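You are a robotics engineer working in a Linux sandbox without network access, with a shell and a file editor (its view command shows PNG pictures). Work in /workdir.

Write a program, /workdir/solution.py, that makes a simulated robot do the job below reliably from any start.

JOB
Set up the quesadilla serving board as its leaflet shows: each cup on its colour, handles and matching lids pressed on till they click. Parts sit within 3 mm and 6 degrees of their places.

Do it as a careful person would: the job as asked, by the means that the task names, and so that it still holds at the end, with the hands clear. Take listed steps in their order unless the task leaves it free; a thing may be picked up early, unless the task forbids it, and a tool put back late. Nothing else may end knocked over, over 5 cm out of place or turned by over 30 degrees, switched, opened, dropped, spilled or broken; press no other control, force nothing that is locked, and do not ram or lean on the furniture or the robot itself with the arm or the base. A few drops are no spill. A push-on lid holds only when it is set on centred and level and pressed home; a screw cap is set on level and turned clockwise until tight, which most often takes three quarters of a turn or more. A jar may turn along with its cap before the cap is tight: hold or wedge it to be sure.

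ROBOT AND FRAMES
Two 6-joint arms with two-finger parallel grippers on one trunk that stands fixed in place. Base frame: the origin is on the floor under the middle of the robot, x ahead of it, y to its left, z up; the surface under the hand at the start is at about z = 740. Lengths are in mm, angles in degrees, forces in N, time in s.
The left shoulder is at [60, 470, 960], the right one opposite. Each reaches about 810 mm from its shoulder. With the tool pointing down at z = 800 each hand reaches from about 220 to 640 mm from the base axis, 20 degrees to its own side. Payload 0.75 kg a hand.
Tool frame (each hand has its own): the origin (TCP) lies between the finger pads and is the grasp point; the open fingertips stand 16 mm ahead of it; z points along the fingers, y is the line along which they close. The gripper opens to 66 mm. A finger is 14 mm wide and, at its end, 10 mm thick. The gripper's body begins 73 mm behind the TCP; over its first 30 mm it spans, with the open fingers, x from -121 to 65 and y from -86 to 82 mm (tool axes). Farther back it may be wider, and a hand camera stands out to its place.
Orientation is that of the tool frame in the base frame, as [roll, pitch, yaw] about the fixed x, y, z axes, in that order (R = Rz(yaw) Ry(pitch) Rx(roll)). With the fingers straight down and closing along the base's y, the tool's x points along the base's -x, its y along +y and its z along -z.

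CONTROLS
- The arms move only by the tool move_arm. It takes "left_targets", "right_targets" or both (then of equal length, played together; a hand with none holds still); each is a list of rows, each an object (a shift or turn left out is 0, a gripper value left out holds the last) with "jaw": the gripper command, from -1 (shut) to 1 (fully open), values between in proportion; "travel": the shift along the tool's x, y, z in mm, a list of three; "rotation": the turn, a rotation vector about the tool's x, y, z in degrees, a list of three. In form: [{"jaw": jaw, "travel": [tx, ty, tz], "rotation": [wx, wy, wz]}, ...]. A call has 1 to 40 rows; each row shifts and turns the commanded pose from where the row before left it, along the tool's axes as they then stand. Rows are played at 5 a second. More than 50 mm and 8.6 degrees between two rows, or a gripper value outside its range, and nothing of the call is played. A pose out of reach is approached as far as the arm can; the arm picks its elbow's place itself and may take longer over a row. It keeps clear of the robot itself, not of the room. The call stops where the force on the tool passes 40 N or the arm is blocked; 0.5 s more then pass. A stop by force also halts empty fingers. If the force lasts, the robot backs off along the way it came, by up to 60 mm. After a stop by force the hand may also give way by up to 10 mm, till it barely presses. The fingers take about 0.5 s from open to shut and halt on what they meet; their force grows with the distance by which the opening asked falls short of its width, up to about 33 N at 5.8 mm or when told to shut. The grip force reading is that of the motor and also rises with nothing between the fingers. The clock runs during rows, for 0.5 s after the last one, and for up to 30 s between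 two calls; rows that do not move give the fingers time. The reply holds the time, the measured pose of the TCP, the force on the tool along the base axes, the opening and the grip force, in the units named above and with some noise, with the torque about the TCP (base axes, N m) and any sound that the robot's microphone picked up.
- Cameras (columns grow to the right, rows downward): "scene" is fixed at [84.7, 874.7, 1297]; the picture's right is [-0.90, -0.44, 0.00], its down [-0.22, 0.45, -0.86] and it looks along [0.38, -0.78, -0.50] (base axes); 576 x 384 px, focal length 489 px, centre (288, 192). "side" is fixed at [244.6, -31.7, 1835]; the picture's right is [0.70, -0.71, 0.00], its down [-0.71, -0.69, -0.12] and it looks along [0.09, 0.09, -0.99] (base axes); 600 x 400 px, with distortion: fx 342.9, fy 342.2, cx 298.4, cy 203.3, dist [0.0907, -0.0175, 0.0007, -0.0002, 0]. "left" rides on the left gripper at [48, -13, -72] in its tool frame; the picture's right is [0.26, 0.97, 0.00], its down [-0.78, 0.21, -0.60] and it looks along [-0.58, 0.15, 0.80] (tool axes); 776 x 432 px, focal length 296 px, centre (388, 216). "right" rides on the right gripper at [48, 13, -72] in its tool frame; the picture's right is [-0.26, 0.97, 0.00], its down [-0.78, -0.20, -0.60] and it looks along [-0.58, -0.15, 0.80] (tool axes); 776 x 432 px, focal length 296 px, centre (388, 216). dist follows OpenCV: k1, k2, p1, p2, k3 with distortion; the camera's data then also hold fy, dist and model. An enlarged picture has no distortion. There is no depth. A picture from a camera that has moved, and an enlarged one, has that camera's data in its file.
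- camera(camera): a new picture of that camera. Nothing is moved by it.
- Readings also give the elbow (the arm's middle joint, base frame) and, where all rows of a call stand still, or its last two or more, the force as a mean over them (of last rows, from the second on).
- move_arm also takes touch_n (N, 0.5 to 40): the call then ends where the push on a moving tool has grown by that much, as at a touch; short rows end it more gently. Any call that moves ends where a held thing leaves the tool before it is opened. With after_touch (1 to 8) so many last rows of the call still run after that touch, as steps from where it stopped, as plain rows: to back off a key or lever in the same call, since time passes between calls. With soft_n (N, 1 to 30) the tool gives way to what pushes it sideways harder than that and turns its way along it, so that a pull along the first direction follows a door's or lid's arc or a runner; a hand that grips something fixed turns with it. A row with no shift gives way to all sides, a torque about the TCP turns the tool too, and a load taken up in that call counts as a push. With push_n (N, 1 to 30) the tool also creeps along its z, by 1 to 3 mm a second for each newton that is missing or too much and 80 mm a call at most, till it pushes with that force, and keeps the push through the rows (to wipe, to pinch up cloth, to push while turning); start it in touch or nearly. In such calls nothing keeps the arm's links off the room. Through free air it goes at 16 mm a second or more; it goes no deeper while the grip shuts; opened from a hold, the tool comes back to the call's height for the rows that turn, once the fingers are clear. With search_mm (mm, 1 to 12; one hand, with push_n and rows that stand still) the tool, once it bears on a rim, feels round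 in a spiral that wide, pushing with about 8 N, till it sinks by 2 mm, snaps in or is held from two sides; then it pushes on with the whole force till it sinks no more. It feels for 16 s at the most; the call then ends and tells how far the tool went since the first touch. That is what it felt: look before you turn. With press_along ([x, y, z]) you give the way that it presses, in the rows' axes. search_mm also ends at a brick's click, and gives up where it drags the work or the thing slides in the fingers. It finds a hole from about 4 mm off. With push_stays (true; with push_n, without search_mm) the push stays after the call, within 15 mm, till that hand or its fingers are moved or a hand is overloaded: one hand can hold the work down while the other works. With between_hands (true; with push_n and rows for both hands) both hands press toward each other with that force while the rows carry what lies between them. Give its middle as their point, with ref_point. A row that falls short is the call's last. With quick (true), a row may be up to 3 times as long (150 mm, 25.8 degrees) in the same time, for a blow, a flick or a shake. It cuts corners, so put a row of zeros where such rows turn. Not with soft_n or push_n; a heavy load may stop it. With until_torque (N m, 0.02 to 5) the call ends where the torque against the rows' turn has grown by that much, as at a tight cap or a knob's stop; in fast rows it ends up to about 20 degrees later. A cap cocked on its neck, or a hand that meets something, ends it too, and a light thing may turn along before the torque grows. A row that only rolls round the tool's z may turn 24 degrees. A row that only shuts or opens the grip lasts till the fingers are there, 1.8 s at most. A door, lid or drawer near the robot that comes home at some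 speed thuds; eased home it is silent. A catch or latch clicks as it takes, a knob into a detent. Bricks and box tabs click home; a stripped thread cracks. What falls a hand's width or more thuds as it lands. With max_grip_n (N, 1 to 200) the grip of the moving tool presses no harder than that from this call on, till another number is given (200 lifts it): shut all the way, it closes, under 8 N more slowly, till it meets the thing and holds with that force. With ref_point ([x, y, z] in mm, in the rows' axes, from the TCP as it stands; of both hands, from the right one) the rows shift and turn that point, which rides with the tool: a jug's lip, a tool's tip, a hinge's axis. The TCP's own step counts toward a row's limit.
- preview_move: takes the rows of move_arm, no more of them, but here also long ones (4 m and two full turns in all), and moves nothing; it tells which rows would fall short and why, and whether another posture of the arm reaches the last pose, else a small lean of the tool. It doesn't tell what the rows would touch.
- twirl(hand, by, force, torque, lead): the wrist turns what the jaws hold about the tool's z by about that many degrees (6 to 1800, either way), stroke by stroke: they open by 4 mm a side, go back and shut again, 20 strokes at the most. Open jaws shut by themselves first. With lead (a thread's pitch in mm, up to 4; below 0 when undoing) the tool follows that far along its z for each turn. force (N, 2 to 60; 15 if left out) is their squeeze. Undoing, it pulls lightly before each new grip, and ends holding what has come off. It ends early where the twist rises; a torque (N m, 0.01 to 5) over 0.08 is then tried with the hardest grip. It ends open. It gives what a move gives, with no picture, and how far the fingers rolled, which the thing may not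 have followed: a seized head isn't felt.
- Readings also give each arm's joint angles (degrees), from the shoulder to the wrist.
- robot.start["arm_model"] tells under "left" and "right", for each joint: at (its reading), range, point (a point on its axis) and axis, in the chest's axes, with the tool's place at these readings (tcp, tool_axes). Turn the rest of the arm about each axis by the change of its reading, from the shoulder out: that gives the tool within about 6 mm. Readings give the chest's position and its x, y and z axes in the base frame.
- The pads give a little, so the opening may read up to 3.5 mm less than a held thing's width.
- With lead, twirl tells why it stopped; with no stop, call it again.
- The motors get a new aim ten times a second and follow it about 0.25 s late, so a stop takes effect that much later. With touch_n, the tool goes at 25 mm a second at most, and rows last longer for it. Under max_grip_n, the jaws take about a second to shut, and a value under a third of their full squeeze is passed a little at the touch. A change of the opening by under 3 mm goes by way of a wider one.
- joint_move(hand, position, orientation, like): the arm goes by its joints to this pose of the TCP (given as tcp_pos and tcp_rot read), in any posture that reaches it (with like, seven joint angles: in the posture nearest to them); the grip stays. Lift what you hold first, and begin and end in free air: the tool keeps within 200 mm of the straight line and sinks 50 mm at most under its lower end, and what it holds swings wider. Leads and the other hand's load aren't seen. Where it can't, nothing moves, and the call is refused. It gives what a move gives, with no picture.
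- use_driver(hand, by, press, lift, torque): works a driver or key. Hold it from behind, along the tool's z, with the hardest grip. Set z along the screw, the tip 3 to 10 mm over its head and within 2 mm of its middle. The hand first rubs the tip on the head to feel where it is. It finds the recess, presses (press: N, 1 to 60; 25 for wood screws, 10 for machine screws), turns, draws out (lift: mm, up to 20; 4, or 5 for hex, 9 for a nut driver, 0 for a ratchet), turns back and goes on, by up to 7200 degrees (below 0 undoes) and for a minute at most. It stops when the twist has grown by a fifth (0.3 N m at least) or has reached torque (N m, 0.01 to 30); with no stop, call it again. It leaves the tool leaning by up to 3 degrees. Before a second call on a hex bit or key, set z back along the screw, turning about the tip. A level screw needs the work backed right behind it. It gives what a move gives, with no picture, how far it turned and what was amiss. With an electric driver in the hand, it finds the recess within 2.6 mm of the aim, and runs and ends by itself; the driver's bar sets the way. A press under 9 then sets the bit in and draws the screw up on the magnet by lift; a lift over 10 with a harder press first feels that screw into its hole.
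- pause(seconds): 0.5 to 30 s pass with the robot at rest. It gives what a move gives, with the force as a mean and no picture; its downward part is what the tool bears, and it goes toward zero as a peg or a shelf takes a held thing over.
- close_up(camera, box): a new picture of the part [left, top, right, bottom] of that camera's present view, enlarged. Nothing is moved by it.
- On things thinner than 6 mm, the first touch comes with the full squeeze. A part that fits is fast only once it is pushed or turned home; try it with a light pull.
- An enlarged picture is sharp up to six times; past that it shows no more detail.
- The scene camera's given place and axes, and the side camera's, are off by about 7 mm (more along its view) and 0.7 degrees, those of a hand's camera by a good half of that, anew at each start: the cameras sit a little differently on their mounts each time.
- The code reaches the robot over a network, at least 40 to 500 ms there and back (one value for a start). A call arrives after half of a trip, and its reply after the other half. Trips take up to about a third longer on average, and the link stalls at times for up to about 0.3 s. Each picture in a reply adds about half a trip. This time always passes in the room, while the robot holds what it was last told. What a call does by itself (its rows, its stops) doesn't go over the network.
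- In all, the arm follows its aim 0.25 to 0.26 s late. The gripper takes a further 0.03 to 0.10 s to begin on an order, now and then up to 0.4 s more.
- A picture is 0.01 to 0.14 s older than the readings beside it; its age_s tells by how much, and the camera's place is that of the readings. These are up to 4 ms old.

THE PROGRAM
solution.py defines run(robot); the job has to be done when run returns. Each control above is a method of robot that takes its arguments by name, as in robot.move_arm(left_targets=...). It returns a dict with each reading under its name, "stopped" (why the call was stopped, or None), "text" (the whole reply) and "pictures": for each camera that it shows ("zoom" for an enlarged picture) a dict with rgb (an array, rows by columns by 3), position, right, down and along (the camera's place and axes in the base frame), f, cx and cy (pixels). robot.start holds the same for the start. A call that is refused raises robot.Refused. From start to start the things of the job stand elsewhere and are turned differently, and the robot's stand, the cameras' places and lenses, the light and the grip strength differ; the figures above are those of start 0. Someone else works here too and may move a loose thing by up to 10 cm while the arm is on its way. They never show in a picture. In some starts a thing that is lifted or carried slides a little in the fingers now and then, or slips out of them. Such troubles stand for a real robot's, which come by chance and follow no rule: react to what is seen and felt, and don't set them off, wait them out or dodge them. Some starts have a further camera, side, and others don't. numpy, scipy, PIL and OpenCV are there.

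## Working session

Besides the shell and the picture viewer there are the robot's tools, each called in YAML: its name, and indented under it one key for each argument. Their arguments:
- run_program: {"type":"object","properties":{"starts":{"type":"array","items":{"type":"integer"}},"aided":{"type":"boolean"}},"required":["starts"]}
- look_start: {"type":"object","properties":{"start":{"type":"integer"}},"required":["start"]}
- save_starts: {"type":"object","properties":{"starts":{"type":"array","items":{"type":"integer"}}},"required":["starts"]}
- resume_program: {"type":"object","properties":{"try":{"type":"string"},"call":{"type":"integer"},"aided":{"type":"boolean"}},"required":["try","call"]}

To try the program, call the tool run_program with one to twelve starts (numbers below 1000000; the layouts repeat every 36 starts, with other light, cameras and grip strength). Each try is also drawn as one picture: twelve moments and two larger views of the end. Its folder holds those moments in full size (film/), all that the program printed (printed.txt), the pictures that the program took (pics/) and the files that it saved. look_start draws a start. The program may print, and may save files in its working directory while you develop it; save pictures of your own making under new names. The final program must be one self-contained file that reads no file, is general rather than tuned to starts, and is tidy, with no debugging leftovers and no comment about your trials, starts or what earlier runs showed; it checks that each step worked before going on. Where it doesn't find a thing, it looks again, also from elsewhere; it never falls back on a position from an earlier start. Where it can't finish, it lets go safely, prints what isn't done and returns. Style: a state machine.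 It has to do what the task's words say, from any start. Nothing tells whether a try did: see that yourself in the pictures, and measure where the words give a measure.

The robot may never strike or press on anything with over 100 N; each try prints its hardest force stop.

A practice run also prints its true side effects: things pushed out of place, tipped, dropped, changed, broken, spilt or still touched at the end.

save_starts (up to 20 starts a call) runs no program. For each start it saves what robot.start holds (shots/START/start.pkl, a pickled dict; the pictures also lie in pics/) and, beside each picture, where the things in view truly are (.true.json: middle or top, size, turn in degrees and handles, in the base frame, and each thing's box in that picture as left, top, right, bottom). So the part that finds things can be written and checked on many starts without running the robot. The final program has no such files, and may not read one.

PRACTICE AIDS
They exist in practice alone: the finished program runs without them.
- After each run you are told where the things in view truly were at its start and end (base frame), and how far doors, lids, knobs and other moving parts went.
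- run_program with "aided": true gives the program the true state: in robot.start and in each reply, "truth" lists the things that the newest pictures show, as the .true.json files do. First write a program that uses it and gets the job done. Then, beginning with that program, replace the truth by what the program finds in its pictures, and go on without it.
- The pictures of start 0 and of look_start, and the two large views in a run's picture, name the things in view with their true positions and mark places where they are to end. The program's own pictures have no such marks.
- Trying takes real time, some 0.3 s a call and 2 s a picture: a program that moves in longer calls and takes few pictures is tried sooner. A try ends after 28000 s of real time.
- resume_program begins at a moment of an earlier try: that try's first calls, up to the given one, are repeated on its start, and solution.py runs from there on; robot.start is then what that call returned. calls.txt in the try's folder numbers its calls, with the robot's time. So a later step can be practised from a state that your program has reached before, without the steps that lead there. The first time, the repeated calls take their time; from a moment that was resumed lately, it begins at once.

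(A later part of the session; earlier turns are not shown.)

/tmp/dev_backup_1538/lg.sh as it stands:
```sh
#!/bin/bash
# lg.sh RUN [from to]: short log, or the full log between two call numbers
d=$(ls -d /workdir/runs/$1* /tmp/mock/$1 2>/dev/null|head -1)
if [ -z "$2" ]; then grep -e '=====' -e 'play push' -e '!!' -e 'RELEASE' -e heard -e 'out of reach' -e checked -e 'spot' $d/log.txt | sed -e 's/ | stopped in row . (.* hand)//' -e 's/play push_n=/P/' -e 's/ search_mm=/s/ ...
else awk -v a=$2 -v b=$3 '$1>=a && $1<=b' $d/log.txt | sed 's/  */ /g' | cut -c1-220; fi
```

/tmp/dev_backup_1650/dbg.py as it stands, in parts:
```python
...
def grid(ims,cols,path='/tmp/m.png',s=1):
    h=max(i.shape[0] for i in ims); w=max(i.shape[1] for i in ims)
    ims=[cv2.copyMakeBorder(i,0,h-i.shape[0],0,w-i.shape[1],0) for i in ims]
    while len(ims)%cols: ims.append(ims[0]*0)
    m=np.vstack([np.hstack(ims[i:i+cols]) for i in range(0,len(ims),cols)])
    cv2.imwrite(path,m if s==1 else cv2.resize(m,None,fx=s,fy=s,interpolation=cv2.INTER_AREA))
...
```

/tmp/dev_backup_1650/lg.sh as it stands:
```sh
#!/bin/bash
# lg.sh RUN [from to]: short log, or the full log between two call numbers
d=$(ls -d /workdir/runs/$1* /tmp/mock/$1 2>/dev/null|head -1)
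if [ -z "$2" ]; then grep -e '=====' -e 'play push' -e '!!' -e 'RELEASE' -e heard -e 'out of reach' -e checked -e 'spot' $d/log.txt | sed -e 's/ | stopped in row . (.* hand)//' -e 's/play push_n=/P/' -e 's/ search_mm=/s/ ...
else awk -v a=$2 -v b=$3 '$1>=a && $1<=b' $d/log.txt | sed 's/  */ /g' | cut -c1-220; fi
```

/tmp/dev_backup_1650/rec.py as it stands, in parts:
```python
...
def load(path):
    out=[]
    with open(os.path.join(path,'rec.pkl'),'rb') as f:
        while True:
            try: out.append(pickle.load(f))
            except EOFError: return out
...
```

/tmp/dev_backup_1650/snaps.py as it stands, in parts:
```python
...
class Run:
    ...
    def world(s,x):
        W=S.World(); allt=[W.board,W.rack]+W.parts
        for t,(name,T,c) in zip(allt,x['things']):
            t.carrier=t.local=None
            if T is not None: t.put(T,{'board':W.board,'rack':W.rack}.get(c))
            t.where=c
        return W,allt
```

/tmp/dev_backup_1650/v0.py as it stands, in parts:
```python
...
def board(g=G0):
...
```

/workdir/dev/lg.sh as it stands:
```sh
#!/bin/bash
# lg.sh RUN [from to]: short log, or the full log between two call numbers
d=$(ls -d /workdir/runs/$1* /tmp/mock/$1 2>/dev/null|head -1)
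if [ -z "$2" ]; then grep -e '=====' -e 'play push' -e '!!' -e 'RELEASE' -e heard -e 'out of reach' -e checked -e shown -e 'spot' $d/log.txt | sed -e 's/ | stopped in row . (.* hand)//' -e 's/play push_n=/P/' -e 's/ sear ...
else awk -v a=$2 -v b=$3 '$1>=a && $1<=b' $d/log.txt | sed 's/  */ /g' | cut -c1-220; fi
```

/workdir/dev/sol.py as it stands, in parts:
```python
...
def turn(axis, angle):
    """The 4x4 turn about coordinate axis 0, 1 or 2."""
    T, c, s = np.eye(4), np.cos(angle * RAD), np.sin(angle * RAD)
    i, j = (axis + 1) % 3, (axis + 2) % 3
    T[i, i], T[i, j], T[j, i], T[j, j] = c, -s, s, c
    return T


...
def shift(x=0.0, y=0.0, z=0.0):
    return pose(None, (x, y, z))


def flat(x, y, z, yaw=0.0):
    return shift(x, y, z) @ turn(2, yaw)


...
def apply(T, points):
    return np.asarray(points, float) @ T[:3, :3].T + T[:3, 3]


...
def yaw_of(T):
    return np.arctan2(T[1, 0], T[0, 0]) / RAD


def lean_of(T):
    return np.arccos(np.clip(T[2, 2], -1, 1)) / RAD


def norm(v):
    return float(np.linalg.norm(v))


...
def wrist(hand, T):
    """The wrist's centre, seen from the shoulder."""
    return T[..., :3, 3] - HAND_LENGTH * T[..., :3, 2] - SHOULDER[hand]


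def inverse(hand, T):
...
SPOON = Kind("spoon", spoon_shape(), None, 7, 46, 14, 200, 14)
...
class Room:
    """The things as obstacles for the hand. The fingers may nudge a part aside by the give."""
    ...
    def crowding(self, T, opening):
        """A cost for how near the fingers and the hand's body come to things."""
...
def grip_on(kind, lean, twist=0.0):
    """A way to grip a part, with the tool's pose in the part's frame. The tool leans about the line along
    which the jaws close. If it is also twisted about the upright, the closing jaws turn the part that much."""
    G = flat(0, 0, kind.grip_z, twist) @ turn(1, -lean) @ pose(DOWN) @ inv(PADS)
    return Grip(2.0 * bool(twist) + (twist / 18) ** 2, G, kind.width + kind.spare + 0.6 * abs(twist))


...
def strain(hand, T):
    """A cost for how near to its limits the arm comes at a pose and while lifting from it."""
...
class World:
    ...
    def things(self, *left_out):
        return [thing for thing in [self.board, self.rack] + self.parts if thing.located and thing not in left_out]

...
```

```bash
cd /workdir/dev; cat snaps.py; python - <<'E'
import rec,numpy as np
L=rec.load('/workdir/runs/019_start3')
for i in (434,435,436): print(i,L[i][0],L[i][1],'\n',L[i][2]['text'][-900:])
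import pickle
def snaps(d):
    f=open(d+'/snaps.pkl','rb')
    while True:
        try: yield pickle.load(f)
        except EOFError: return
import sol as S
for s in snaps('/workdir/runs/019_start15'):
    if 580<s['n']<990 and s['part']>=0:
        T=s['things'][s['part']][1]; tr=s['truth']; tr=tr['things'] if isinstance(tr,dict) else tr
        P=S.apply(T,(0,0,42.3)); c=[t for t in tr if 'spoon' in t['name'] and S.norm(np.array(t['centre'])-P)<25]
        if c: print(s['n'],s['hand'][0],s['state'],'op %.1f'%s['op'],'true-est',(np.array(c[0]['centre'])-P).round(1),'yaw true',c[0]['yaw'],'est %.1f'%((S.yaw_of(T)-90+180)%180-180),'tilt',c[0]['tilt'],'%.1f'%S.lean_of(T))
E
```

```text
"views of a run with the things as believed then"
import pickle, rec, sol as S, numpy as np
KINDS={k.title:k for k in [S.BOARD,S.RACK,S.HANDLE,S.DIVIDER,S.SPOON,S.QUESADILLA,*S.CUPS.values(),*S.LIDS.values()]}
class Run:
        s.snaps=[]
        with open(path+'/snaps.pkl','rb') as f:
            try:
                while True: s.snaps.append(pickle.load(f))
            except EOFError: pass
        s.calls=[c for c in rec.load(path) if not isinstance(c[2],str)]; s.by={x['n']:x for x in s.snaps}
        s.cal={x['hand']:x['cal'] for x in s.snaps}
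    def picture(s,x): return rec.unpack(s.calls[x['n']][2])['pictures'][x['hand']]
    def view(s,x):
        C=S.Calibration(x['hand']); C.values,C.mount=s.cal[x['hand']] if x['state']=='CALIBRATE' else x['cal']
        return C.view(s.picture(x),S.fingers(round(x['op'])))
    def world(s,x):
        W=S.World(); allt=[W.board,W.rack]+W.parts
        for t,(name,T,c) in zip(allt,x['things']):
            t.carrier=t.local=None
            if T is not None: t.put(T,{'board':W.board,'rack':W.rack}.get(c))
            t.where=c
        return W,allt
434 move_arm {'right_targets': [{'travel': [-0.08286576462182893, -0.0839242829106297, 2.4555580811963864], 'rotation': [-0.07785610684405475, 0.07644386803153012, -0.06963888655955632]}, {'travel': [-1.0317950269776475, -4.334490353378158, 2.2697666314015805], 'rotation': [0.3579837898970884, -0.11619109066724118, 0.1604574688327146]}, {}]} 
 time_s: 721.0
left_tcp_pos: [343.0, 500.3, 1036.9]
left_tcp_rot: [179.1, 1.7, -175.4]
left_contact_force: [-0.1, 0.4, 0.5]
left_ft_torque: [0.01, -0.01, -0.02]
left_opening: 66.1
left_grip_force: 0.0
left_joint angles: [-5.5, -15.0, 0.0, 110.5, -0.9, 82.8, -0.8]
left_elbow: [39.2, 467.0, 1266.2]
right_tcp_pos: [555.5, -424.5, 765.4]
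right_tcp_rot: [-178.5, -0.3, 177.2]
right_contact_force: [-1.4, 0.6, 2.6]
right_ft_torque: [0.01, 0.15, -0.04]
right_opening: 34.2
right_grip_force: 0.1
right_joint angles: [5.8, 44.1, 0.0, 80.2, -1.7, 56.3, 9.6]
right_elbow: [306.4, -447.0, 1135.6]
right joints allow a turn about the tool's z of: [160.0, -180.0]
chest position: [0.1, 0.1, 960.0]
chest axes: [[1.0, 0.0, 0.0], [0.0, 1.0, 0.0], [0.0, 0.0, 1.0]]
435 move_arm {'right_targets': [{'travel': [-3.61618553268886, 2.043265086141332, -6.0618716515247115], 'rotation': [-0.3669064814197576, -0.47509704199482927, 0.047524013146301565]}, {'jaw': -1.0}, {}], 'max_grip_n': 200} 
 p_rot: [179.1, 1.7, -175.4]
left_contact_force: [-0.1, 0.0, -0.3]
left_ft_torque: [-0.02, -0.01, -0.01]
left_opening: 66.1
left_grip_force: 0.0
left_joint angles: [-5.5, -15.0, 0.0, 110.5, -0.9, 82.8, -0.8]
left_elbow: [39.2, 467.0, 1266.2]
right_tcp_pos: [556.0, -425.1, 766.0]
right_tcp_rot: [-178.4, -0.2, 177.2]
right_contact_force: [-0.2, -0.8, 2.4]
right_ft_torque: [0.04, -0.12, -0.03]
right_opening: 16.1
right_grip_force: 33.1
right_joint angles: [5.8, 44.1, 0.0, 80.1, -1.8, 56.3, 9.5]
right_elbow: [306.4, -447.0, 1135.6]
right joints allow a turn about the tool's z of: [160.0, -180.0]
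chest position: [0.1, 0.1, 960.0]
chest axes: [[1.0, 0.0, 0.0001], [0.0, 1.0, 0.0], [-0.0001, 0.0, 1.0]]
stops so far: 1, the hardest at 40 N
stopped in row 2 (right hand): the force on the tool passed its limit at 40 N (the readings are from after the stop); the commanded pose is now the measured one
436 move_arm {'right_targets': [{'travel': [5.29780141337676, -2.492958989079739, 4.062142649242787], 'rotation': [0.31993373570568195, 1.2176199594388333, -0.1522773130642949]}, {'travel': [-7.8095053952654325, 0.3658630975456276, -25.600950016090337], 'rotation': [-0.37367075401182737, -2.5790597102592123, 0.08593376970927724]}, {'travel': [0.005831905998093134, -0.10149474964299543, -2.679489524575729], 'rotation': [0.005780826312092929, -0.0008269853310894236, 0.009130632171653146]}, {}]} 
 time_s: 724.2
left_tcp_pos: [343.0, 500.3, 1036.9]
left_tcp_rot: [179.1, 1.7, -175.4]
left_contact_force: [-0.4, 0.1, 0.0]
left_ft_torque: [0.01, 0.02, 0.02]
left_opening: 66.1
left_grip_force: 0.1
left_joint angles: [-5.5, -15.0, 0.0, 110.5, -0.9, 82.8, -0.8]
left_elbow: [39.2, 467.0, 1266.2]
right_tcp_pos: [555.6, -426.5, 776.3]
right_tcp_rot: [-178.3, -0.1, 177.3]
right_contact_force: [4.0, 1.2, -0.8]
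right_ft_torque: [-0.02, -0.18, 0.02]
right_opening: 17.3
right_grip_force: 1.5
right_joint angles: [5.7, 42.7, 0.0, 80.4, -2.0, 57.3, 9.4]
right_elbow: [308.9, -444.3, 1143.1]
right joints allow a turn about the tool's z of: [160.0, -180.0]
chest position: [0.1, 0.1, 960.0]
chest axes: [[1.0, 0.0, 0.0], [0.0, 1.0, 0.0], [0.0, 0.0, 1.0]]
stops so far: 1, the hardest at 40 N
587 l APPROACH op 65.8 true-est [-1.   0.7 -0.2] yaw true -94.0 est -4.2 tilt 0 0.2
589 l APPROACH op 65.8 true-est [-0.3  2.  -0.9] yaw true -94.0 est -4.1 tilt 0 0.1
597 l SHOW op 6.3 true-est [-1.1  0.1 -0.9] yaw true 0.0 est -90.0 tilt 1 0.4
601 r SHOW op 66.1 true-est [-1.1 -0.9 -0.9] yaw true 0.0 est -90.0 tilt 1 0.4
606 l ALIGN op 6.3 true-est [ 0.2  2.7 -1.9] yaw true -89.0 est -179.3 tilt 1 0.3
608 l ALIGN op 6.3 true-est [-0.1  3.4 -0.7] yaw true -89.0 est -178.8 tilt 1 0.5
617 l CHECK op 65.8 true-est [-0.5  1.3 -3.5] yaw true -89.0 est -178.9 tilt 0 0.1
621 l CHECK op 65.8 true-est [-0.2  2.2 -2.9] yaw true -89.0 est -179.2 tilt 0 0.0
626 r APPROACH op 66.1 true-est [-0.2  1.  -1.8] yaw true -89.0 est -173.8 tilt 0 1.1
628 r APPROACH op 66.1 true-est [ 0.1  1.  -2.8] yaw true -89.0 est -178.0 tilt 0 1.0
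636 r SHOW op 6.8 true-est [ 1.5  0.1 -2.4] yaw true 167.0 est -89.9 tilt 2 0.3
640 l SHOW op 65.8 true-est [ 0.5  0.1 -1.4] yaw true 168.0 est -89.9 tilt 2 0.3
645 r ALIGN op 6.7 true-est [ 1.4  0.7 -2.4] yaw true -101.0 est -179.0 tilt 0 0.1
647 r ALIGN op 6.7 true-est [ 1.   0.2 -2.9] yaw true -101.0 est -179.2 tilt 1 0.4
654 r INSERT op 6.5 true-est [ 0.7 -0.7 -2.2] yaw true -98.0 est -179.0 tilt 1 2.2
659 r CHECK op 66.0 true-est [ 1.6 -0.2 -2.8] yaw true -98.0 est -179.0 tilt 0 0.2
663 r CHECK op 66.0 true-est [ 1.4 -0.3 -3.2] yaw true -98.0 est -179.1 tilt 0 0.1
665 r APPROACH op 66.0 true-est [ 1.   0.8 -2.9] yaw true -98.0 est -5.8 tilt 0 0.7
667 r APPROACH op 66.0 true-est [ 0.9  0.9 -3. ] yaw true -98.0 est -8.2 tilt 0 0.7
675 r SHOW op 6.5 true-est [ 2.1  0.7 -1.5] yaw true 176.0 est -89.9 tilt 0 0.0
679 l SHOW op 65.8 true-est [ 1.1  0.7 -0.5] yaw true 176.0 est -89.9 tilt 0 0.0
684 r ALIGN op 6.5 true-est [ 1.   1.6 -2.3] yaw true -94.0 est -179.2 tilt 2 0.5
686 r ALIGN op 6.5 true-est [ 1.6  1.2 -3.1] yaw true -93.0 est -179.2 tilt 1 0.2
695 r CHECK op 66.0 true-est [ 0.7  1.4 -2.9] yaw true -94.0 est -179.2 tilt 0 0.1
699 r CHECK op 66.0 true-est [ 0.5  0.9 -3.2] yaw true -94.0 est -179.1 tilt 0 0.1
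701 r APPROACH op 66.0 true-est [ 0.6  1.2 -2.7] yaw true -94.0 est -4.0 tilt 0 0.4
703 r APPROACH op 66.0 true-est [ 0.5  1.8 -2.8] yaw true -94.0 est -5.0 tilt 0 0.4
712 r SHOW op 6.7 true-est [ 1.9  0.8 -2.1] yaw true 177.0 est -90.0 tilt 1 0.0
716 l SHOW op 65.8 true-est [ 0.9 -0.2 -1.1] yaw true 177.0 est -90.0 tilt 1 0.0
721 r ALIGN op 6.7 true-est [ 1.6  1.2 -2.1] yaw true -92.0 est -179.1 tilt 1 0.2
723 r ALIGN op 6.7 true-est [ 0.8  0.4 -2.5] yaw true -92.0 est -179.2 tilt 0 0.2
732 r CHECK op 65.9 true-est [ 1.6  1.4 -2.7] yaw true -94.0 est -179.2 tilt 0 0.1
736 r CHECK op 65.9 true-est [ 1.5  0.9 -3.3] yaw true -94.0 est -179.1 tilt 0 0.1
738 r APPROACH op 65.9 true-est [ 1.6  1.1 -2.8] yaw true -94.0 est -3.5 tilt 0 0.3
740 r APPROACH op 65.9 true-est [ 1.1  1.4 -2.9] yaw true -94.0 est -3.9 tilt 0 0.3
748 r SHOW op 6.6 true-est [ 2.2  0.  -2.6] yaw true 177.0 est -89.8 tilt 0 0.1
752 l SHOW op 65.8 true-est [ 1.2  0.  -0.6] yaw true 177.0 est -89.8 tilt 0 0.1
757 r ALIGN op 6.9 true-est [ 1.1  0.3 -2.1] yaw true -101.0 est -179.1 tilt 1 0.4
759 r ALIGN op 6.8 true-est [ 1.3  0.6 -2.5] yaw true -101.0 est -179.4 tilt 2 0.4
767 r INSERT op 6.8 true-est [ 0.2 -0.3 -2.8] yaw true -101.0 est -179.4 tilt 2 0.5
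772 r CHECK op 65.5 true-est [ 1.5  1.2 -2.9] yaw true -101.0 est -179.1 tilt 0 0.1
776 r CHECK op 65.5 true-est [ 1.3  0.8 -3.2] yaw true -101.0 est -179.1 tilt 0 0.1
778 r APPROACH op 65.5 true-est [ 1.3  0.9 -2.8] yaw true -101.0 est -9.8 tilt 0 0.3
780 r APPROACH op 65.5 true-est [ 1.3  1.2 -3. ] yaw true -101.0 est -12.0 tilt 0 0.3
788 r SHOW op 6.3 true-est [ 3.6  0.6 -2. ] yaw true 175.0 est -90.0 tilt 1 0.2
792 l SHOW op 65.8 true-est [ 2.6  0.6 -0. ] yaw true 175.0 est -90.0 tilt 1 0.2
797 r ALIGN op 6.3 true-est [ 0.8  1.  -2.2] yaw true -95.0 est -179.0 tilt 1 0.3
799 r ALIGN op 6.3 true-est [ 0.8  0.4 -2.6] yaw true -95.0 est -179.4 tilt 0 0.2
809 r INSERT op 6.3 true-est [ 0.7  0.  -0.5] yaw true -95.0 est -178.6 tilt 1 1.4
814 r CHECK op 66.1 true-est [ 0.7 -0.1 -2.8] yaw true -95.0 est -179.0 tilt 0 0.2
818 r CHECK op 66.1 true-est [ 0.8 -0.1 -3.2] yaw true -95.0 est -179.1 tilt 0 0.1
823 l APPROACH op 65.8 true-est [-0.9  2.7 -0.7] yaw true -94.0 est -4.1 tilt 0 0.1
825 l APPROACH op 65.8 true-est [-1.   1.  -0.5] yaw true -94.0 est -4.3 tilt 0 0.0
833 l SHOW op 6.6 true-est [ 3.   0.8 -0.8] yaw true -10.0 est -89.8 tilt 0 0.2
837 r SHOW op 66.1 true-est [ 3.  -0.2 -0.8] yaw true -10.0 est -89.8 tilt 0 0.2
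842 l ALIGN op 6.6 true-est [ 0.7  1.3 -1.3] yaw true -100.0 est -179.2 tilt 2 0.4
844 l ALIGN op 6.6 true-est [-0.   0.9 -0.2] yaw true -100.0 est -179.4 tilt 2 0.6
854 l INSERT op 6.6 true-est [-0.6  0.4  2.9] yaw true -99.0 est -178.4 tilt 5 1.2
859 l CHECK op 66.0 true-est [ 0.3 -2.4 -2.8] yaw true -99.0 est -179.2 tilt 6 0.1
863 l CHECK op 66.0 true-est [ 0.5 -2.  -2.6] yaw true -99.0 est -179.3 tilt 6 0.0
868 r APPROACH op 66.1 true-est [ 0.2  1.3 -2.4] yaw true -99.0 est -9.0 tilt 6 4.7
870 r APPROACH op 66.1 true-est [ 1.2  2.3 -2.6] yaw true -99.0 est -9.4 tilt 6 4.7
878 r SHOW op 6.6 true-est [ 3.6  0.7 -2.7] yaw true 179.0 est -89.9 tilt 2 0.2
882 l SHOW op 66.0 true-est [ 4.6  0.7 -2.7] yaw true 179.0 est -89.9 tilt 2 0.2
887 r ALIGN op 6.6 true-est [ 1.4  0.2 -1.9] yaw true -90.0 est -179.1 tilt 0 0.5
889 r ALIGN op 6.6 true-est [ 1.2  0.7 -2.5] yaw true -90.0 est -178.8 tilt 1 0.4
898 r INSERT op 6.6 true-est [ 0.4  0.4 -1.9] yaw true -99.0 est -179.0 tilt 4 0.5
903 r CHECK op 65.9 true-est [ 1.3  0.4 -2.6] yaw true -99.0 est -179.1 tilt 0 0.1
907 r CHECK op 65.9 true-est [ 1.6 -0.1 -2.9] yaw true -99.0 est -179.1 tilt 0 0.1
909 r APPROACH op 65.9 true-est [ 1.2  0.7 -3. ] yaw true -99.0 est -8.7 tilt 0 0.4
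911 r APPROACH op 65.9 true-est [ 1.2  1.5 -3. ] yaw true -99.0 est -10.0 tilt 0 0.5
921 r SHOW op 6.4 true-est [ 2.4  0.8 -2.6] yaw true -180.0 est -89.7 tilt 1 0.4
925 l SHOW op 66.0 true-est [3.4 0.8 0.4] yaw true 180.0 est -89.7 tilt 1 0.4
930 r ALIGN op 6.4 true-est [ 1.8  0.5 -1.6] yaw true -89.0 est -179.1 tilt 0 0.2
932 r ALIGN op 6.4 true-est [ 1.   0.5 -2.3] yaw true -89.0 est -179.0 tilt 1 0.0
941 r CHECK op 65.6 true-est [ 0.4  0.2 -2.6] yaw true -89.0 est -179.2 tilt 0 0.1
945 r CHECK op 65.6 true-est [ 0.5 -0.1 -3. ] yaw true -89.0 est -179.1 tilt 0 0.0
950 l APPROACH op 66.0 true-est [-0.   0.4 -0.8] yaw true -94.0 est -4.3 tilt 0 0.1
952 l APPROACH op 66.0 true-est [-0.3 -0.1 -0.7] yaw true -94.0 est -4.5 tilt 0 0.0
960 l SHOW op 6.6 true-est [ 0.1  0.4 -0.6] yaw true 1.0 est -89.9 tilt 0 0.3
964 r SHOW op 65.6 true-est [ 0.1 -0.6 -0.6] yaw true 1.0 est -89.9 tilt 0 0.3
969 l ALIGN op 6.6 true-est [ 0.9  0.8 -0.1] yaw true -88.0 est -179.3 tilt 1 0.3
971 l ALIGN op 6.6 true-est [ 0.   0.8 -0.1] yaw true -88.0 est -179.1 tilt 2 0.8
980 l CHECK op 65.5 true-est [ 0.5  0.4 -2.8] yaw true -89.0 est -179.1 tilt 0 0.0
984 l CHECK op 65.5 true-est [ 0.8  0.3 -2.5] yaw true -89.0 est -179.2 tilt 0 0.0
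```

```bash
cd /workdir/dev; bash lg.sh 019_start15 1149 1200 | grep -v "fit .* board" | cut -c1-170; python - <<'E'
import pickle,numpy as np
def snaps(d):
    f=open(d+'/snaps.pkl','rb')
    while True:
        try: yield pickle.load(f)
        except EOFError: return
last=None
for s in snaps('/workdir/runs/019_start15'):
    if 1000<s['n']:
        tr=s['truth']; tr=tr['things'] if isinstance(tr,dict) else tr
        c=sorted([(t['centre'],t['yaw'],t['tilt']) for t in tr if 'ques' in t['name'] and t['centre'][0]<430 and t['centre'][2]<800],key=lambda x:x[0][1])
        if c!=last: print(s['n'],s['state'],' | '.join('%d %d %d y%d t%d'%(*a,b,t) for a,b,t in c))
        last=c
E
```

```text
1149 move l 1 [422.6 88.6 918.7] err [ 0.5 -1.7 24.8] 2.8 Fz -3.5 op 11.9 
1151 move l 6 [404.5 125.6 893.7] err [ 1.0 1.3 -1.7] 0.3 Fz 0.4 op 11.9 
1152 fit 486 quesadilla sup 0.44 seen 147 share 0.72 d [-1.6 -0.6 -1.8 -1.2 1.0 -0.1] at [404.7 128.2 839.6]
1152 fit 487 quesadilla sup 0.60 seen 150 share 0.72 d [-1.9 -1.4 -6.8 -1.2 -1.3 -0.1] at [405.0 129.0 834.7]
1153 move l 4 [404.3 126.7 862.1] err [ 0.9 -0.9 1.2] 0.5 Fz 2.3 op 11.9 
1154 fit 489 quesadilla sup 0.47 seen 148 share 0.71 d [-0.1 -0.9 -1.0 -1.4 0.0 -0.3] at [403.4 125.9 809.6]
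1154 fit 490 quesadilla sup 0.62 seen 152 share 0.73 d [-0.1 -1.5 -6.9 -1.2 -1.6 -0.3] at [403.4 126.4 803.7]
1155 move l 2 [404.0 126.6 858.2] err [-0.0 0.0 -0.3] 0.3 Fz 1.9 op 11.9 
1155 -- INSERT
1156 move l 2 [404.0 126.6 855.2] err [-0.0 1.6 -1.9] 0.2 Fz 0.0 op 11.9 
1157 move l 1 [404.0 126.6 853.3] err [ 0.7 -0.4 0.5] 0.3 Fz -0.2 op 11.9 
1158 move l 11 [404.0 126.6 822.2] err [-0.2 -0.5 0.9] 0.4 Fz 1.2 op 11.9 
1159 move l 2 [404.0 126.6 819.2] err [-0.0 1.1 -0.3] 0.1 Fz 1.2 op 11.9 
1160 move l 1 [404.0 126.6 818.9] err [ 0.2 1.3 -0.2] 0.2 Fz 0.7 op 11.9 
1161 move l 1 [404.0 126.6 818.7] err [-0.9 0.3 -0.9] 0.3 Fz 0.6 op 11.9 
1162 move l 1 [404.0 126.6 817.8] err [-0.0 0.1 -1.1] 0.3 Fz 1.1 op 11.9 
1162 -- RELEASE height -1.5 off [-0.2 0.3]
1163 play max_grip_n=200.0 [404.6 125.8 816.5] op 21.2 grip 0.1 F [ 0.1 -0.3 1.4] 
1164 move l 3 [404.6 125.8 824.5] err [ 2.1 -2.1 4.3] 0.4 Fz -2.9 op 21.2 
1165 move l 4 [404.6 125.8 848.5] err [-1.5 -0.0 3.3] 0.2 Fz -4.0 op 21.2 
1166 move l 3 [374.6 126.4 886.5] err [-3.4 -1.1 3.6] 0.2 Fz -1.6 op 66.0 
1166 -- CHECK
1168 move l 17 [415.4 97.1 878.1] err [-1.4 -0.3 3.4] 0.2 Fz 0.3 op 66.0 
1169 fit 494 quesadilla sup 0.59 seen 341 share 0.86 d [ 2.4 0.2 -0.2 0.1 -0.0 0.5] at [399.9 125.9 764.0]
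1169 checked quesadilla [ 2.4 0.2 -0.2 0.1 -0.0 0.5] NOT OK TRUE [-3.3 0.6 0.6] yaw 1 tilt 0
1169 ===== quesadilla from [399.9 125.9 764.0] to [-97.5 0.0] left cost 6.9 lean 0 open 25
1170 move l 17 [373.2 125.4 887.0] err [-0.7 -1.2 0.8] 0.3 Fz -1.4 op 66.0 
1171 fit 496 quesadilla sup 0.67 seen 139 share 0.72 d [-0.3 0.3 0.0 0.0 0.0 -0.5] at [400.2 125.7 764.3]
1172 move l 4 [403.5 125.9 849.3] err [-1.4 -0.1 2.1] 0.3 Fz 1.8 op 66.0 
1173 fit 498 quesadilla sup 0.65 seen 275 share 0.72 d [-0.1 0.1 0.0 -0.0 0.0 -0.1] at [400.3 125.6 764.4]
1173 -- GRASP
1174 move l 4 [403.6 125.8 837.4] err [-0.9 -0.1 -0.3] 0.2 Fz 1.9 op 24.7 
1175 move l 3 [403.6 125.8 822.4] err [ 0.6 -2.5 6.8] 0.7 Fz 12.1 op 24.5 
1176 move l 5 [403.6 125.8 817.4] err [ 0.7 -3.3 10.2] 1.6 Fz 20.5 op 24.2 
1177 move l 5 [403.6 125.8 817.4] err [ 0.8 -2.5 9.2] 2.0 Fz 19.2 op 24.3 
1178 move l 5 [403.6 125.8 817.4] err [ 0.8 -2.4 8.9] 2.3 Fz 19.5 op 24.3 
1179 move l 5 [403.6 125.8 817.4] err [ 0.8 -2.3 8.9] 2.4 Fz 20.1 op 24.7 
1179 !! GRASP: the hand does not get to the quesadilla
1179 -- RECOVER
1181 play max_grip_n=200.0 [404.4 122.0 828.7] op 32.4 grip 0.0 F [-1.7 -0.6 5.3] 
1182 move l 3 [404.4 122.0 836.7] err [-0.2 4.6 -7.9] 0.7 Fz -1.6 op 32.4 
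1183 move l 5 [404.4 122.0 868.7] err [ -3.5 3.9 -13.8] 0.2 Fz -3.7 op 32.6 
1183 ===== quesadilla from [400.3 125.6 764.4] to [-97.5 0.0] left cost 1.3 lean 0 open 25
1184 move l 1 [400.8 125.9 864.2] err [ -1.8 1.8 -10.8] 0.4 Fz -2.6 op 32.6 
1186 move l 5 [373.7 125.4 887.4] err [ 0.6 -0.4 0.2] 0.2 Fz -2.9 op 66.2 
1187 fit 500 quesadilla sup 0.67 seen 139 share 0.72 d [ 0.0 0.0 0.0 0.0 -0.0 0.0] at [400.0 125.4 764.2]
1188 move l 4 [403.3 125.6 849.2] err [-0.0 -0.5 1.3] 0.2 Fz 0.8 op 66.2 
1189 fit 502 quesadilla sup 0.64 seen 274 share 0.72 d [-0.1 0.0 0.0 -0.0 -0.0 0.1] at [400.2 125.5 764.4]
1189 -- GRASP
1190 move l 4 [403.5 125.7 837.4] err [ 0.3 -0.0 -1.4] 0.2 Fz 1.9 op 24.9 
1191 move l 3 [403.5 125.6 822.4] err [ 1.0 -1.1 5.8] 0.6 Fz 8.4 op 24.6 
1192 move l 5 [403.5 125.6 817.4] err [ 1.3 -4.9 9.5] 1.8 Fz 19.9 op 24.3 
1193 move l 5 [403.5 125.6 817.4] err [ 1.1 -1.3 8.2] 2.1 Fz 19.7 op 24.5 
1194 move l 5 [403.5 125.6 817.4] err [ 1.0 -1.3 8.2] 2.4 Fz 18.9 op 24.6 
1195 move l 5 [403.5 125.6 817.4] err [ 1.0 -1.2 8.3] 2.3 Fz 18.8 op 24.6 
1195 !! GRASP: the hand does not get to the quesadilla
1195 -- RECOVER
1197 play max_grip_n=200.0 [404.8 122.4 828.2] op 32.4 grip 0.1 F [-3.9 3.2 4.1] 
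1198 move l 3 [404.8 122.4 836.2] err [-0.6 2.1 -7.2] 0.6 Fz -0.3 op 32.6 
1199 move l 5 [404.8 122.4 868.2] err [ -4.4 3.7 -11.0] 0.2 Fz -2.3 op 32.6 
1199 ===== quesadilla from [400.2 125.5 764.4] to [-97.5 0.0] left cost 1.3 lean 0 open 25
1200 move l 1 [400.4 126.1 864.3] err [-1.5 1.6 -7.6] 0.3 Fz -1.2 op 32.6 
1005 ALIGN 
1019 CHECK 403 41 790 y-88 t0
1055 CHECK 403 41 790 y-88 t0 | 402 69 790 y91 t0
1093 CHECK 403 41 790 y-88 t0 | 402 69 790 y91 t0 | 402 98 790 y92 t0
1167 CHECK 403 41 790 y-88 t0 | 402 69 790 y91 t0 | 402 98 790 y92 t0 | 399 127 790 y-88 t0
1187 APPROACH 403 41 790 y-88 t0 | 402 69 790 y91 t0 | 403 98 788 y92 t0 | 399 127 790 y-88 t0
1235 APPROACH 403 40 790 y-88 t0 | 402 69 790 y91 t0 | 402 98 788 y92 t0 | 399 127 790 y-88 t0
1251 APPROACH 403 40 790 y-88 t0 | 402 69 790 y91 t0 | 405 97 787 y92 t0 | 399 127 790 y-88 t0
1267 APPROACH 403 40 790 y-88 t0 | 402 69 790 y91 t0 | 407 97 787 y92 t0 | 400 127 790 y-88 t0
1277 SHOW 403 40 790 y-88 t0 | 402 69 790 y91 t0 | 407 97 787 y92 t0
1298 CHECK 403 40 790 y-88 t0 | 402 69 790 y91 t0 | 407 97 787 y92 t0 | 402 126 790 y-89 t0
1369 APPROACH 403 40 790 y-88 t0 | 402 68 789 y91 t0 | 407 97 787 y92 t0 | 402 126 790 y-89 t0
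1385 APPROACH 403 40 790 y-88 t0 | 400 68 789 y91 t0 | 407 96 787 y92 t0 | 403 126 790 y-89 t0
1417 APPROACH 403 40 790 y-88 t0 | 400 68 789 y92 t0 | 407 96 787 y92 t0 | 403 126 790 y-89 t0
1433 APPROACH 404 40 790 y-88 t0 | 400 68 789 y92 t0 | 407 96 787 y92 t0 | 403 126 790 y-89 t0
1449 APPROACH 404 40 790 y-88 t0 | 400 67 789 y92 t0 | 407 96 787 y92 t0 | 403 126 790 y-89 t0
1465 CHECK 404 40 790 y-88 t0 | 399 67 789 y92 t0 | 407 96 787 y92 t0 | 403 126 790 y-89 t0
1489 APPROACH 403 40 789 y-88 t0 | 399 67 789 y92 t0 | 407 96 787 y92 t0 | 403 126 790 y-89 t0
1505 APPROACH 402 40 789 y-88 t0 | 399 67 789 y92 t0 | 407 96 787 y92 t0 | 403 126 790 y-89 t0
1537 APPROACH 401 39 789 y-88 t0 | 399 67 789 y92 t0 | 407 96 787 y92 t0 | 403 126 790 y-89 t0
1553 APPROACH 400 40 789 y-88 t0 | 399 67 789 y92 t0 | 407 96 787 y92 t0 | 403 126 790 y-89 t0
1569 APPROACH 399 39 789 y-88 t0 | 399 67 789 y92 t0 | 407 96 787 y92 t0 | 403 126 790 y-89 t0
```

```bash
cd /workdir/dev; for n in 602 364 1148 491; do bash lg.sh 019_start15 $n $n | grep fit | head -1; done; python - <<'E'
import cv2,re,dbg
L=open('/workdir/runs/019_start15/log.txt').read().split('\n')
ims=[]
for n in (603,364,1148,491,79,185):
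    ids=[int(l.split()[2]) for l in L if re.match(r'(%d|%d) fit'%(n,n-1),l)]
    im=cv2.imread('/workdir/runs/019_start15/dbg/%03d.jpg'%ids[0]); ims.append(cv2.resize(im[20:260,776+228:776+548],None,fx=2,fy=2))
dbg.grid(ims,3)
E
```

```text
602 fit 226 spoon sup 0.74 seen 120 share 0.53 d [-1.1 0.1 0.1 -0.0 0.6 -0.0] at [419.0 87.7 863.7]
364 fit 128 red cup sup 0.63 seen 166 share 0.76 d [ 0.2 0.0 4.5 0.4 -0.6 -0.0] at [426.0 -87.7 867.9]
1148 fit 481 quesadilla sup 0.46 seen 319 share 0.78 d [ 0.7 0.4 1.8 0.0 -0.8 0.2] at [420.1 88.8 865.6]
491 fit 175 red lid sup 0.71 seen 126 share 0.65 d [-0.3 -0.0 1.5 0.4 -0.2 -0.0] at [414.4 -92.2 861.0]
```

View /tmp/m.png

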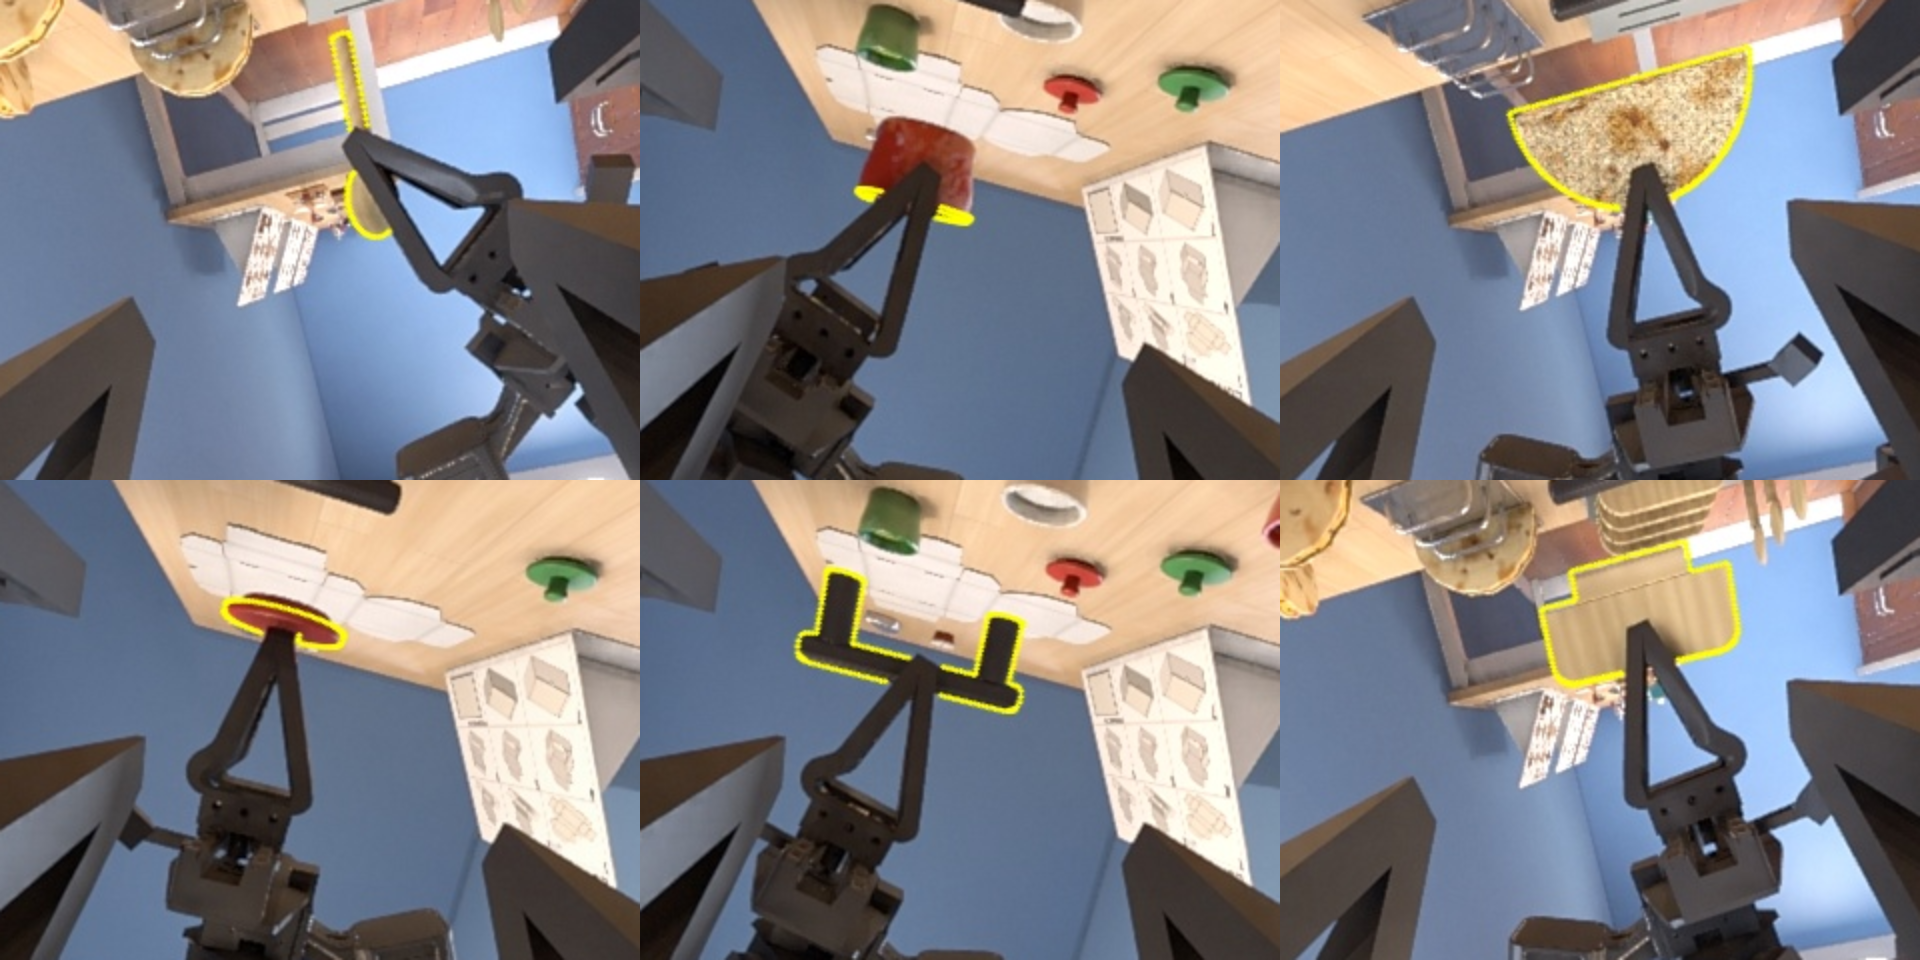

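```bash
cd /workdir/dev; bash lg.sh 019_start3 567 590 | cut -c1-150; python - <<'E'
import snaps, sol as S, numpy as np
from sol import *
R=snaps.Run('/workdir/runs/019_start3')
x=[s for s in R.snaps if 567<s['n']<577][-1]; print(x['n'],x['state'])
W,allt=R.world(x); part=allt[x['part']]
goal=W.board.T@flat(105,-63,-14)
for lean in (32,40,48,56):
  for yaw in (0,180):
    T=goal@turn(2,yaw)@grip_on(SPOON,lean).pose
    print(lean,yaw,'wrist %.1f %.1f'%(norm(wrist('left',T)),norm(wrist('left',shift(z=45)@T))),inverse('left',T).round(0),strain('left',T),[Room(W.things(part),g).crowding(T,15.4) for g in (0,3)])
E
```

```text
567 fit 201 board sup 0.64 seen 512 share 0.86 d [ 0.2 -0.2 0.9 -0.0 0.2 -0.1] at [394.6 -79.1 764.9]
567 fit 202 spoon sup 0.79 seen 103 share 0.90 d [ 0.0 0.1 -0.2 -0.1 -0.3 -1.7] at [ 394.6 -184.0 750.4]
567 checked spoon [ 0.0 0.1 -0.2 -0.1 -0.3 -1.7] ok TRUE [-1.0 1.0 -2.3] yaw -2 tilt 0
567 ===== spoon from [310.9 239.4 744.3] to [105.0 -63.0] left cost 6.6 lean 40 open 21
568 move r 17 [ 340.0 -500.0 1030.0] err [-2.1 -0.3 -0.9] 0.1 Fz -4.0 op 66.1 stops so far: 1, the hardest at 40 N
569 move l 1 [ 341.2 502.2 1033.6] err [-0.1 0.7 0.1] 0.2 Fz -1.8 op 66.1 stops so far: 1, the hardest at 40 N
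571 move l 19 [313.3 204.1 857.6] err [-0.8 -0.7 -0.1] 0.2 Fz 1.4 op 66.1 stops so far: 1, the hardest at 40 N
572 fit 203 rack sup 0.93 seen 117 share 0.37 d [ 1.1 -2.2 0.2 -0.1 -0.0 -0.4] at [392.1 193.7 740.2]
573 move l 3 [310.1 224.0 827.0] err [ 1.1 -1.4 0.5] 0.6 Fz 2.4 op 66.1 stops so far: 1, the hardest at 40 N
574 fit 204 rack sup 0.90 seen 130 share 0.41 d [-0.0 -0.1 0.2 -0.1 -0.0 -0.0] at [391.9 193.7 740.2]
574 -- GRASP
575 move l 4 [309.6 230.4 817.4] err [ 1.3 -0.7 0.6] 0.7 Fz 1.5 op 21.3 stops so far: 1, the hardest at 40 N
576 move l 3 [309.3 235.5 804.3] err [-0.3 0.5 -0.0] 0.6 Fz 1.9 op 21.3 stops so far: 1, the hardest at 40 N
577 move l 3 [309.3 235.5 799.3] err [0.0 0.4 0.7] 0.5 Fz 0.7 op 21.3 stops so far: 1, the hardest at 40 N
578 play max_grip_n=200 [309.9 234.8 800.4] op 6.5 grip 33.2 F [-0.8 0.6 1.4] stops so far: 1, the hardest at 40 N
579 move l 3 [309.9 234.8 808.4] err [ 1.6 -1.7 1.2] 0.7 Fz -3.4 op 6.5 stops so far: 1, the hardest at 40 N
580 move l 5 [309.9 234.8 845.4] err [-1.0 -1.3 1.6] 1.0 Fz -4.3 op 6.5 stops so far: 1, the hardest at 40 N
580 -- ALIGN
581 move l 6 [312.3 186.0 898.7] err [-3.4 1.3 -0.7] 0.4 Fz 2.0 op 6.5 stops so far: 1, the hardest at 40 N
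582 fit 205 spoon sup 0.82 seen 55 share 0.50 d [-1.3 -0.1 0.3 -0.1 1.0 -0.0] at [309.0 191.5 842.2]
582 fit 206 spoon sup 0.84 seen 55 share 0.50 d [-2.0 -0.2 -0.2 -0.2 1.8 -0.0] at [308.9 192.2 841.7]
582 fit 207 rack sup 0.94 seen 50 share 0.14 d [ 2.0 1.9 -0.0 0.0 -0.0 0.4] at [394.0 191.8 740.0]
583 move l 10 [314.3 183.2 824.5] err [ 0.0 0.7 -0.4] 0.4 Fz 1.1 op 6.5 stops so far: 1, the hardest at 40 N
584 fit 208 spoon sup 0.85 seen 55 share 0.50 d [-0.5 -0.2 -0.1 -0.2 0.4 -0.0] at [314.1 187.6 768.4]
584 fit 209 spoon sup 0.86 seen 55 share 0.50 d [-1.2 -0.3 -0.7 -0.2 0.7 -0.0] at [314.0 188.3 767.8]
584 fit 210 rack sup 0.83 seen 124 share 0.35 d [-0.5 -0.2 -0.1 0.0 0.0 0.1] at [393.8 192.2 739.9]
585 move l 2 [314.2 183.2 819.5] err [ 0.2 0.8 -0.3] 0.4 Fz 2.2 op 6.5 stops so far: 1, the hardest at 40 N
585 -- INSERT
586 move l 2 [314.2 183.2 816.5] err [ 0.1 -0.2 0.4] 0.4 Fz 2.9 op 6.5 stops so far: 1, the hardest at 40 N
587 move l 5 [314.2 183.2 810.0] err [ 0.8 -1.1 3.9] 0.5 Fz 9.3 op 6.5 stops so far: 1, the hardest at 40 N
588 play push_n=3 [315.2 182.0 814.0] op 6.5 grip 33.0 F [-0.2 0.5 5.4] stops so far: 1, the hardest at 40 N
589 play push_n=7 search_mm=3.5 [321.2 185.6 799.4] op 6.6 grip 33.1 F [-2.6 0.7 2.6] the left went: [5.9, 3.6, -14.6] | stops so far: 1, the hardest 
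590 fit 211 spoon sup 0.58 seen 43 share 0.40 d [ 0.8 -0.6 -0.0 -0.4 -0.7 0.1] at [320.9 187.7 744.1]
590 fit 212 spoon sup 0.66 seen 44 share 0.42 d [ 10.5 -0.5 -8.5 -0.4 -13.4 0.0] at [321.7 178.0 735.7]
590 fit 213 rack sup 0.90 seen 124 share 0.35 d [ 1.7 5.5 -0.2 0.2 -0.1 0.3] at [399.3 190.9 739.8]
590 -- RELEASE height 0.5 off [1.4 2.7]
574 APPROACH
32 0 wrist 610.9 613.7 [-64.  -1.   0. -15.  63.  30.] inf [np.float64(0.0), np.float64(0.0)]
32 180 wrist 809.5 811.6 [ -70.   -1.    0.   12.  121. -157.] inf [np.float64(0.0), np.float64(0.0)]
40 0 wrist 589.4 591.0 [-63. -13.  27. -26.  43.  41.] 2.2607370378113387 [np.float64(0.523065760209218), np.float64(0.523065760209218)]
40 180 wrist 831.8 832.9 [ -71.    0.    0.   15.  127. -156.] inf [np.float64(0.0), np.float64(0.0)]
48 0 wrist 570.9 571.1 [-62. -17.  39. -43.  31.  58.] 1.2387980936802672 [inf, inf]
48 180 wrist 852.1 852.2 [ -71.    1.    0.   19.  134. -154.] inf [np.float64(0.002735800529883721), np.float64(0.0)]
56 0 wrist 556.2 554.5 [-61. -19.  47. -69.  26.  84.] 1.002720898475712 [inf, inf]
56 180 wrist 870.3 869.1 [ -72.    3.    0.   24.  139. -151.] inf [np.float64(3.268833583600971), np.float64(0.34017673286102845)]
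```

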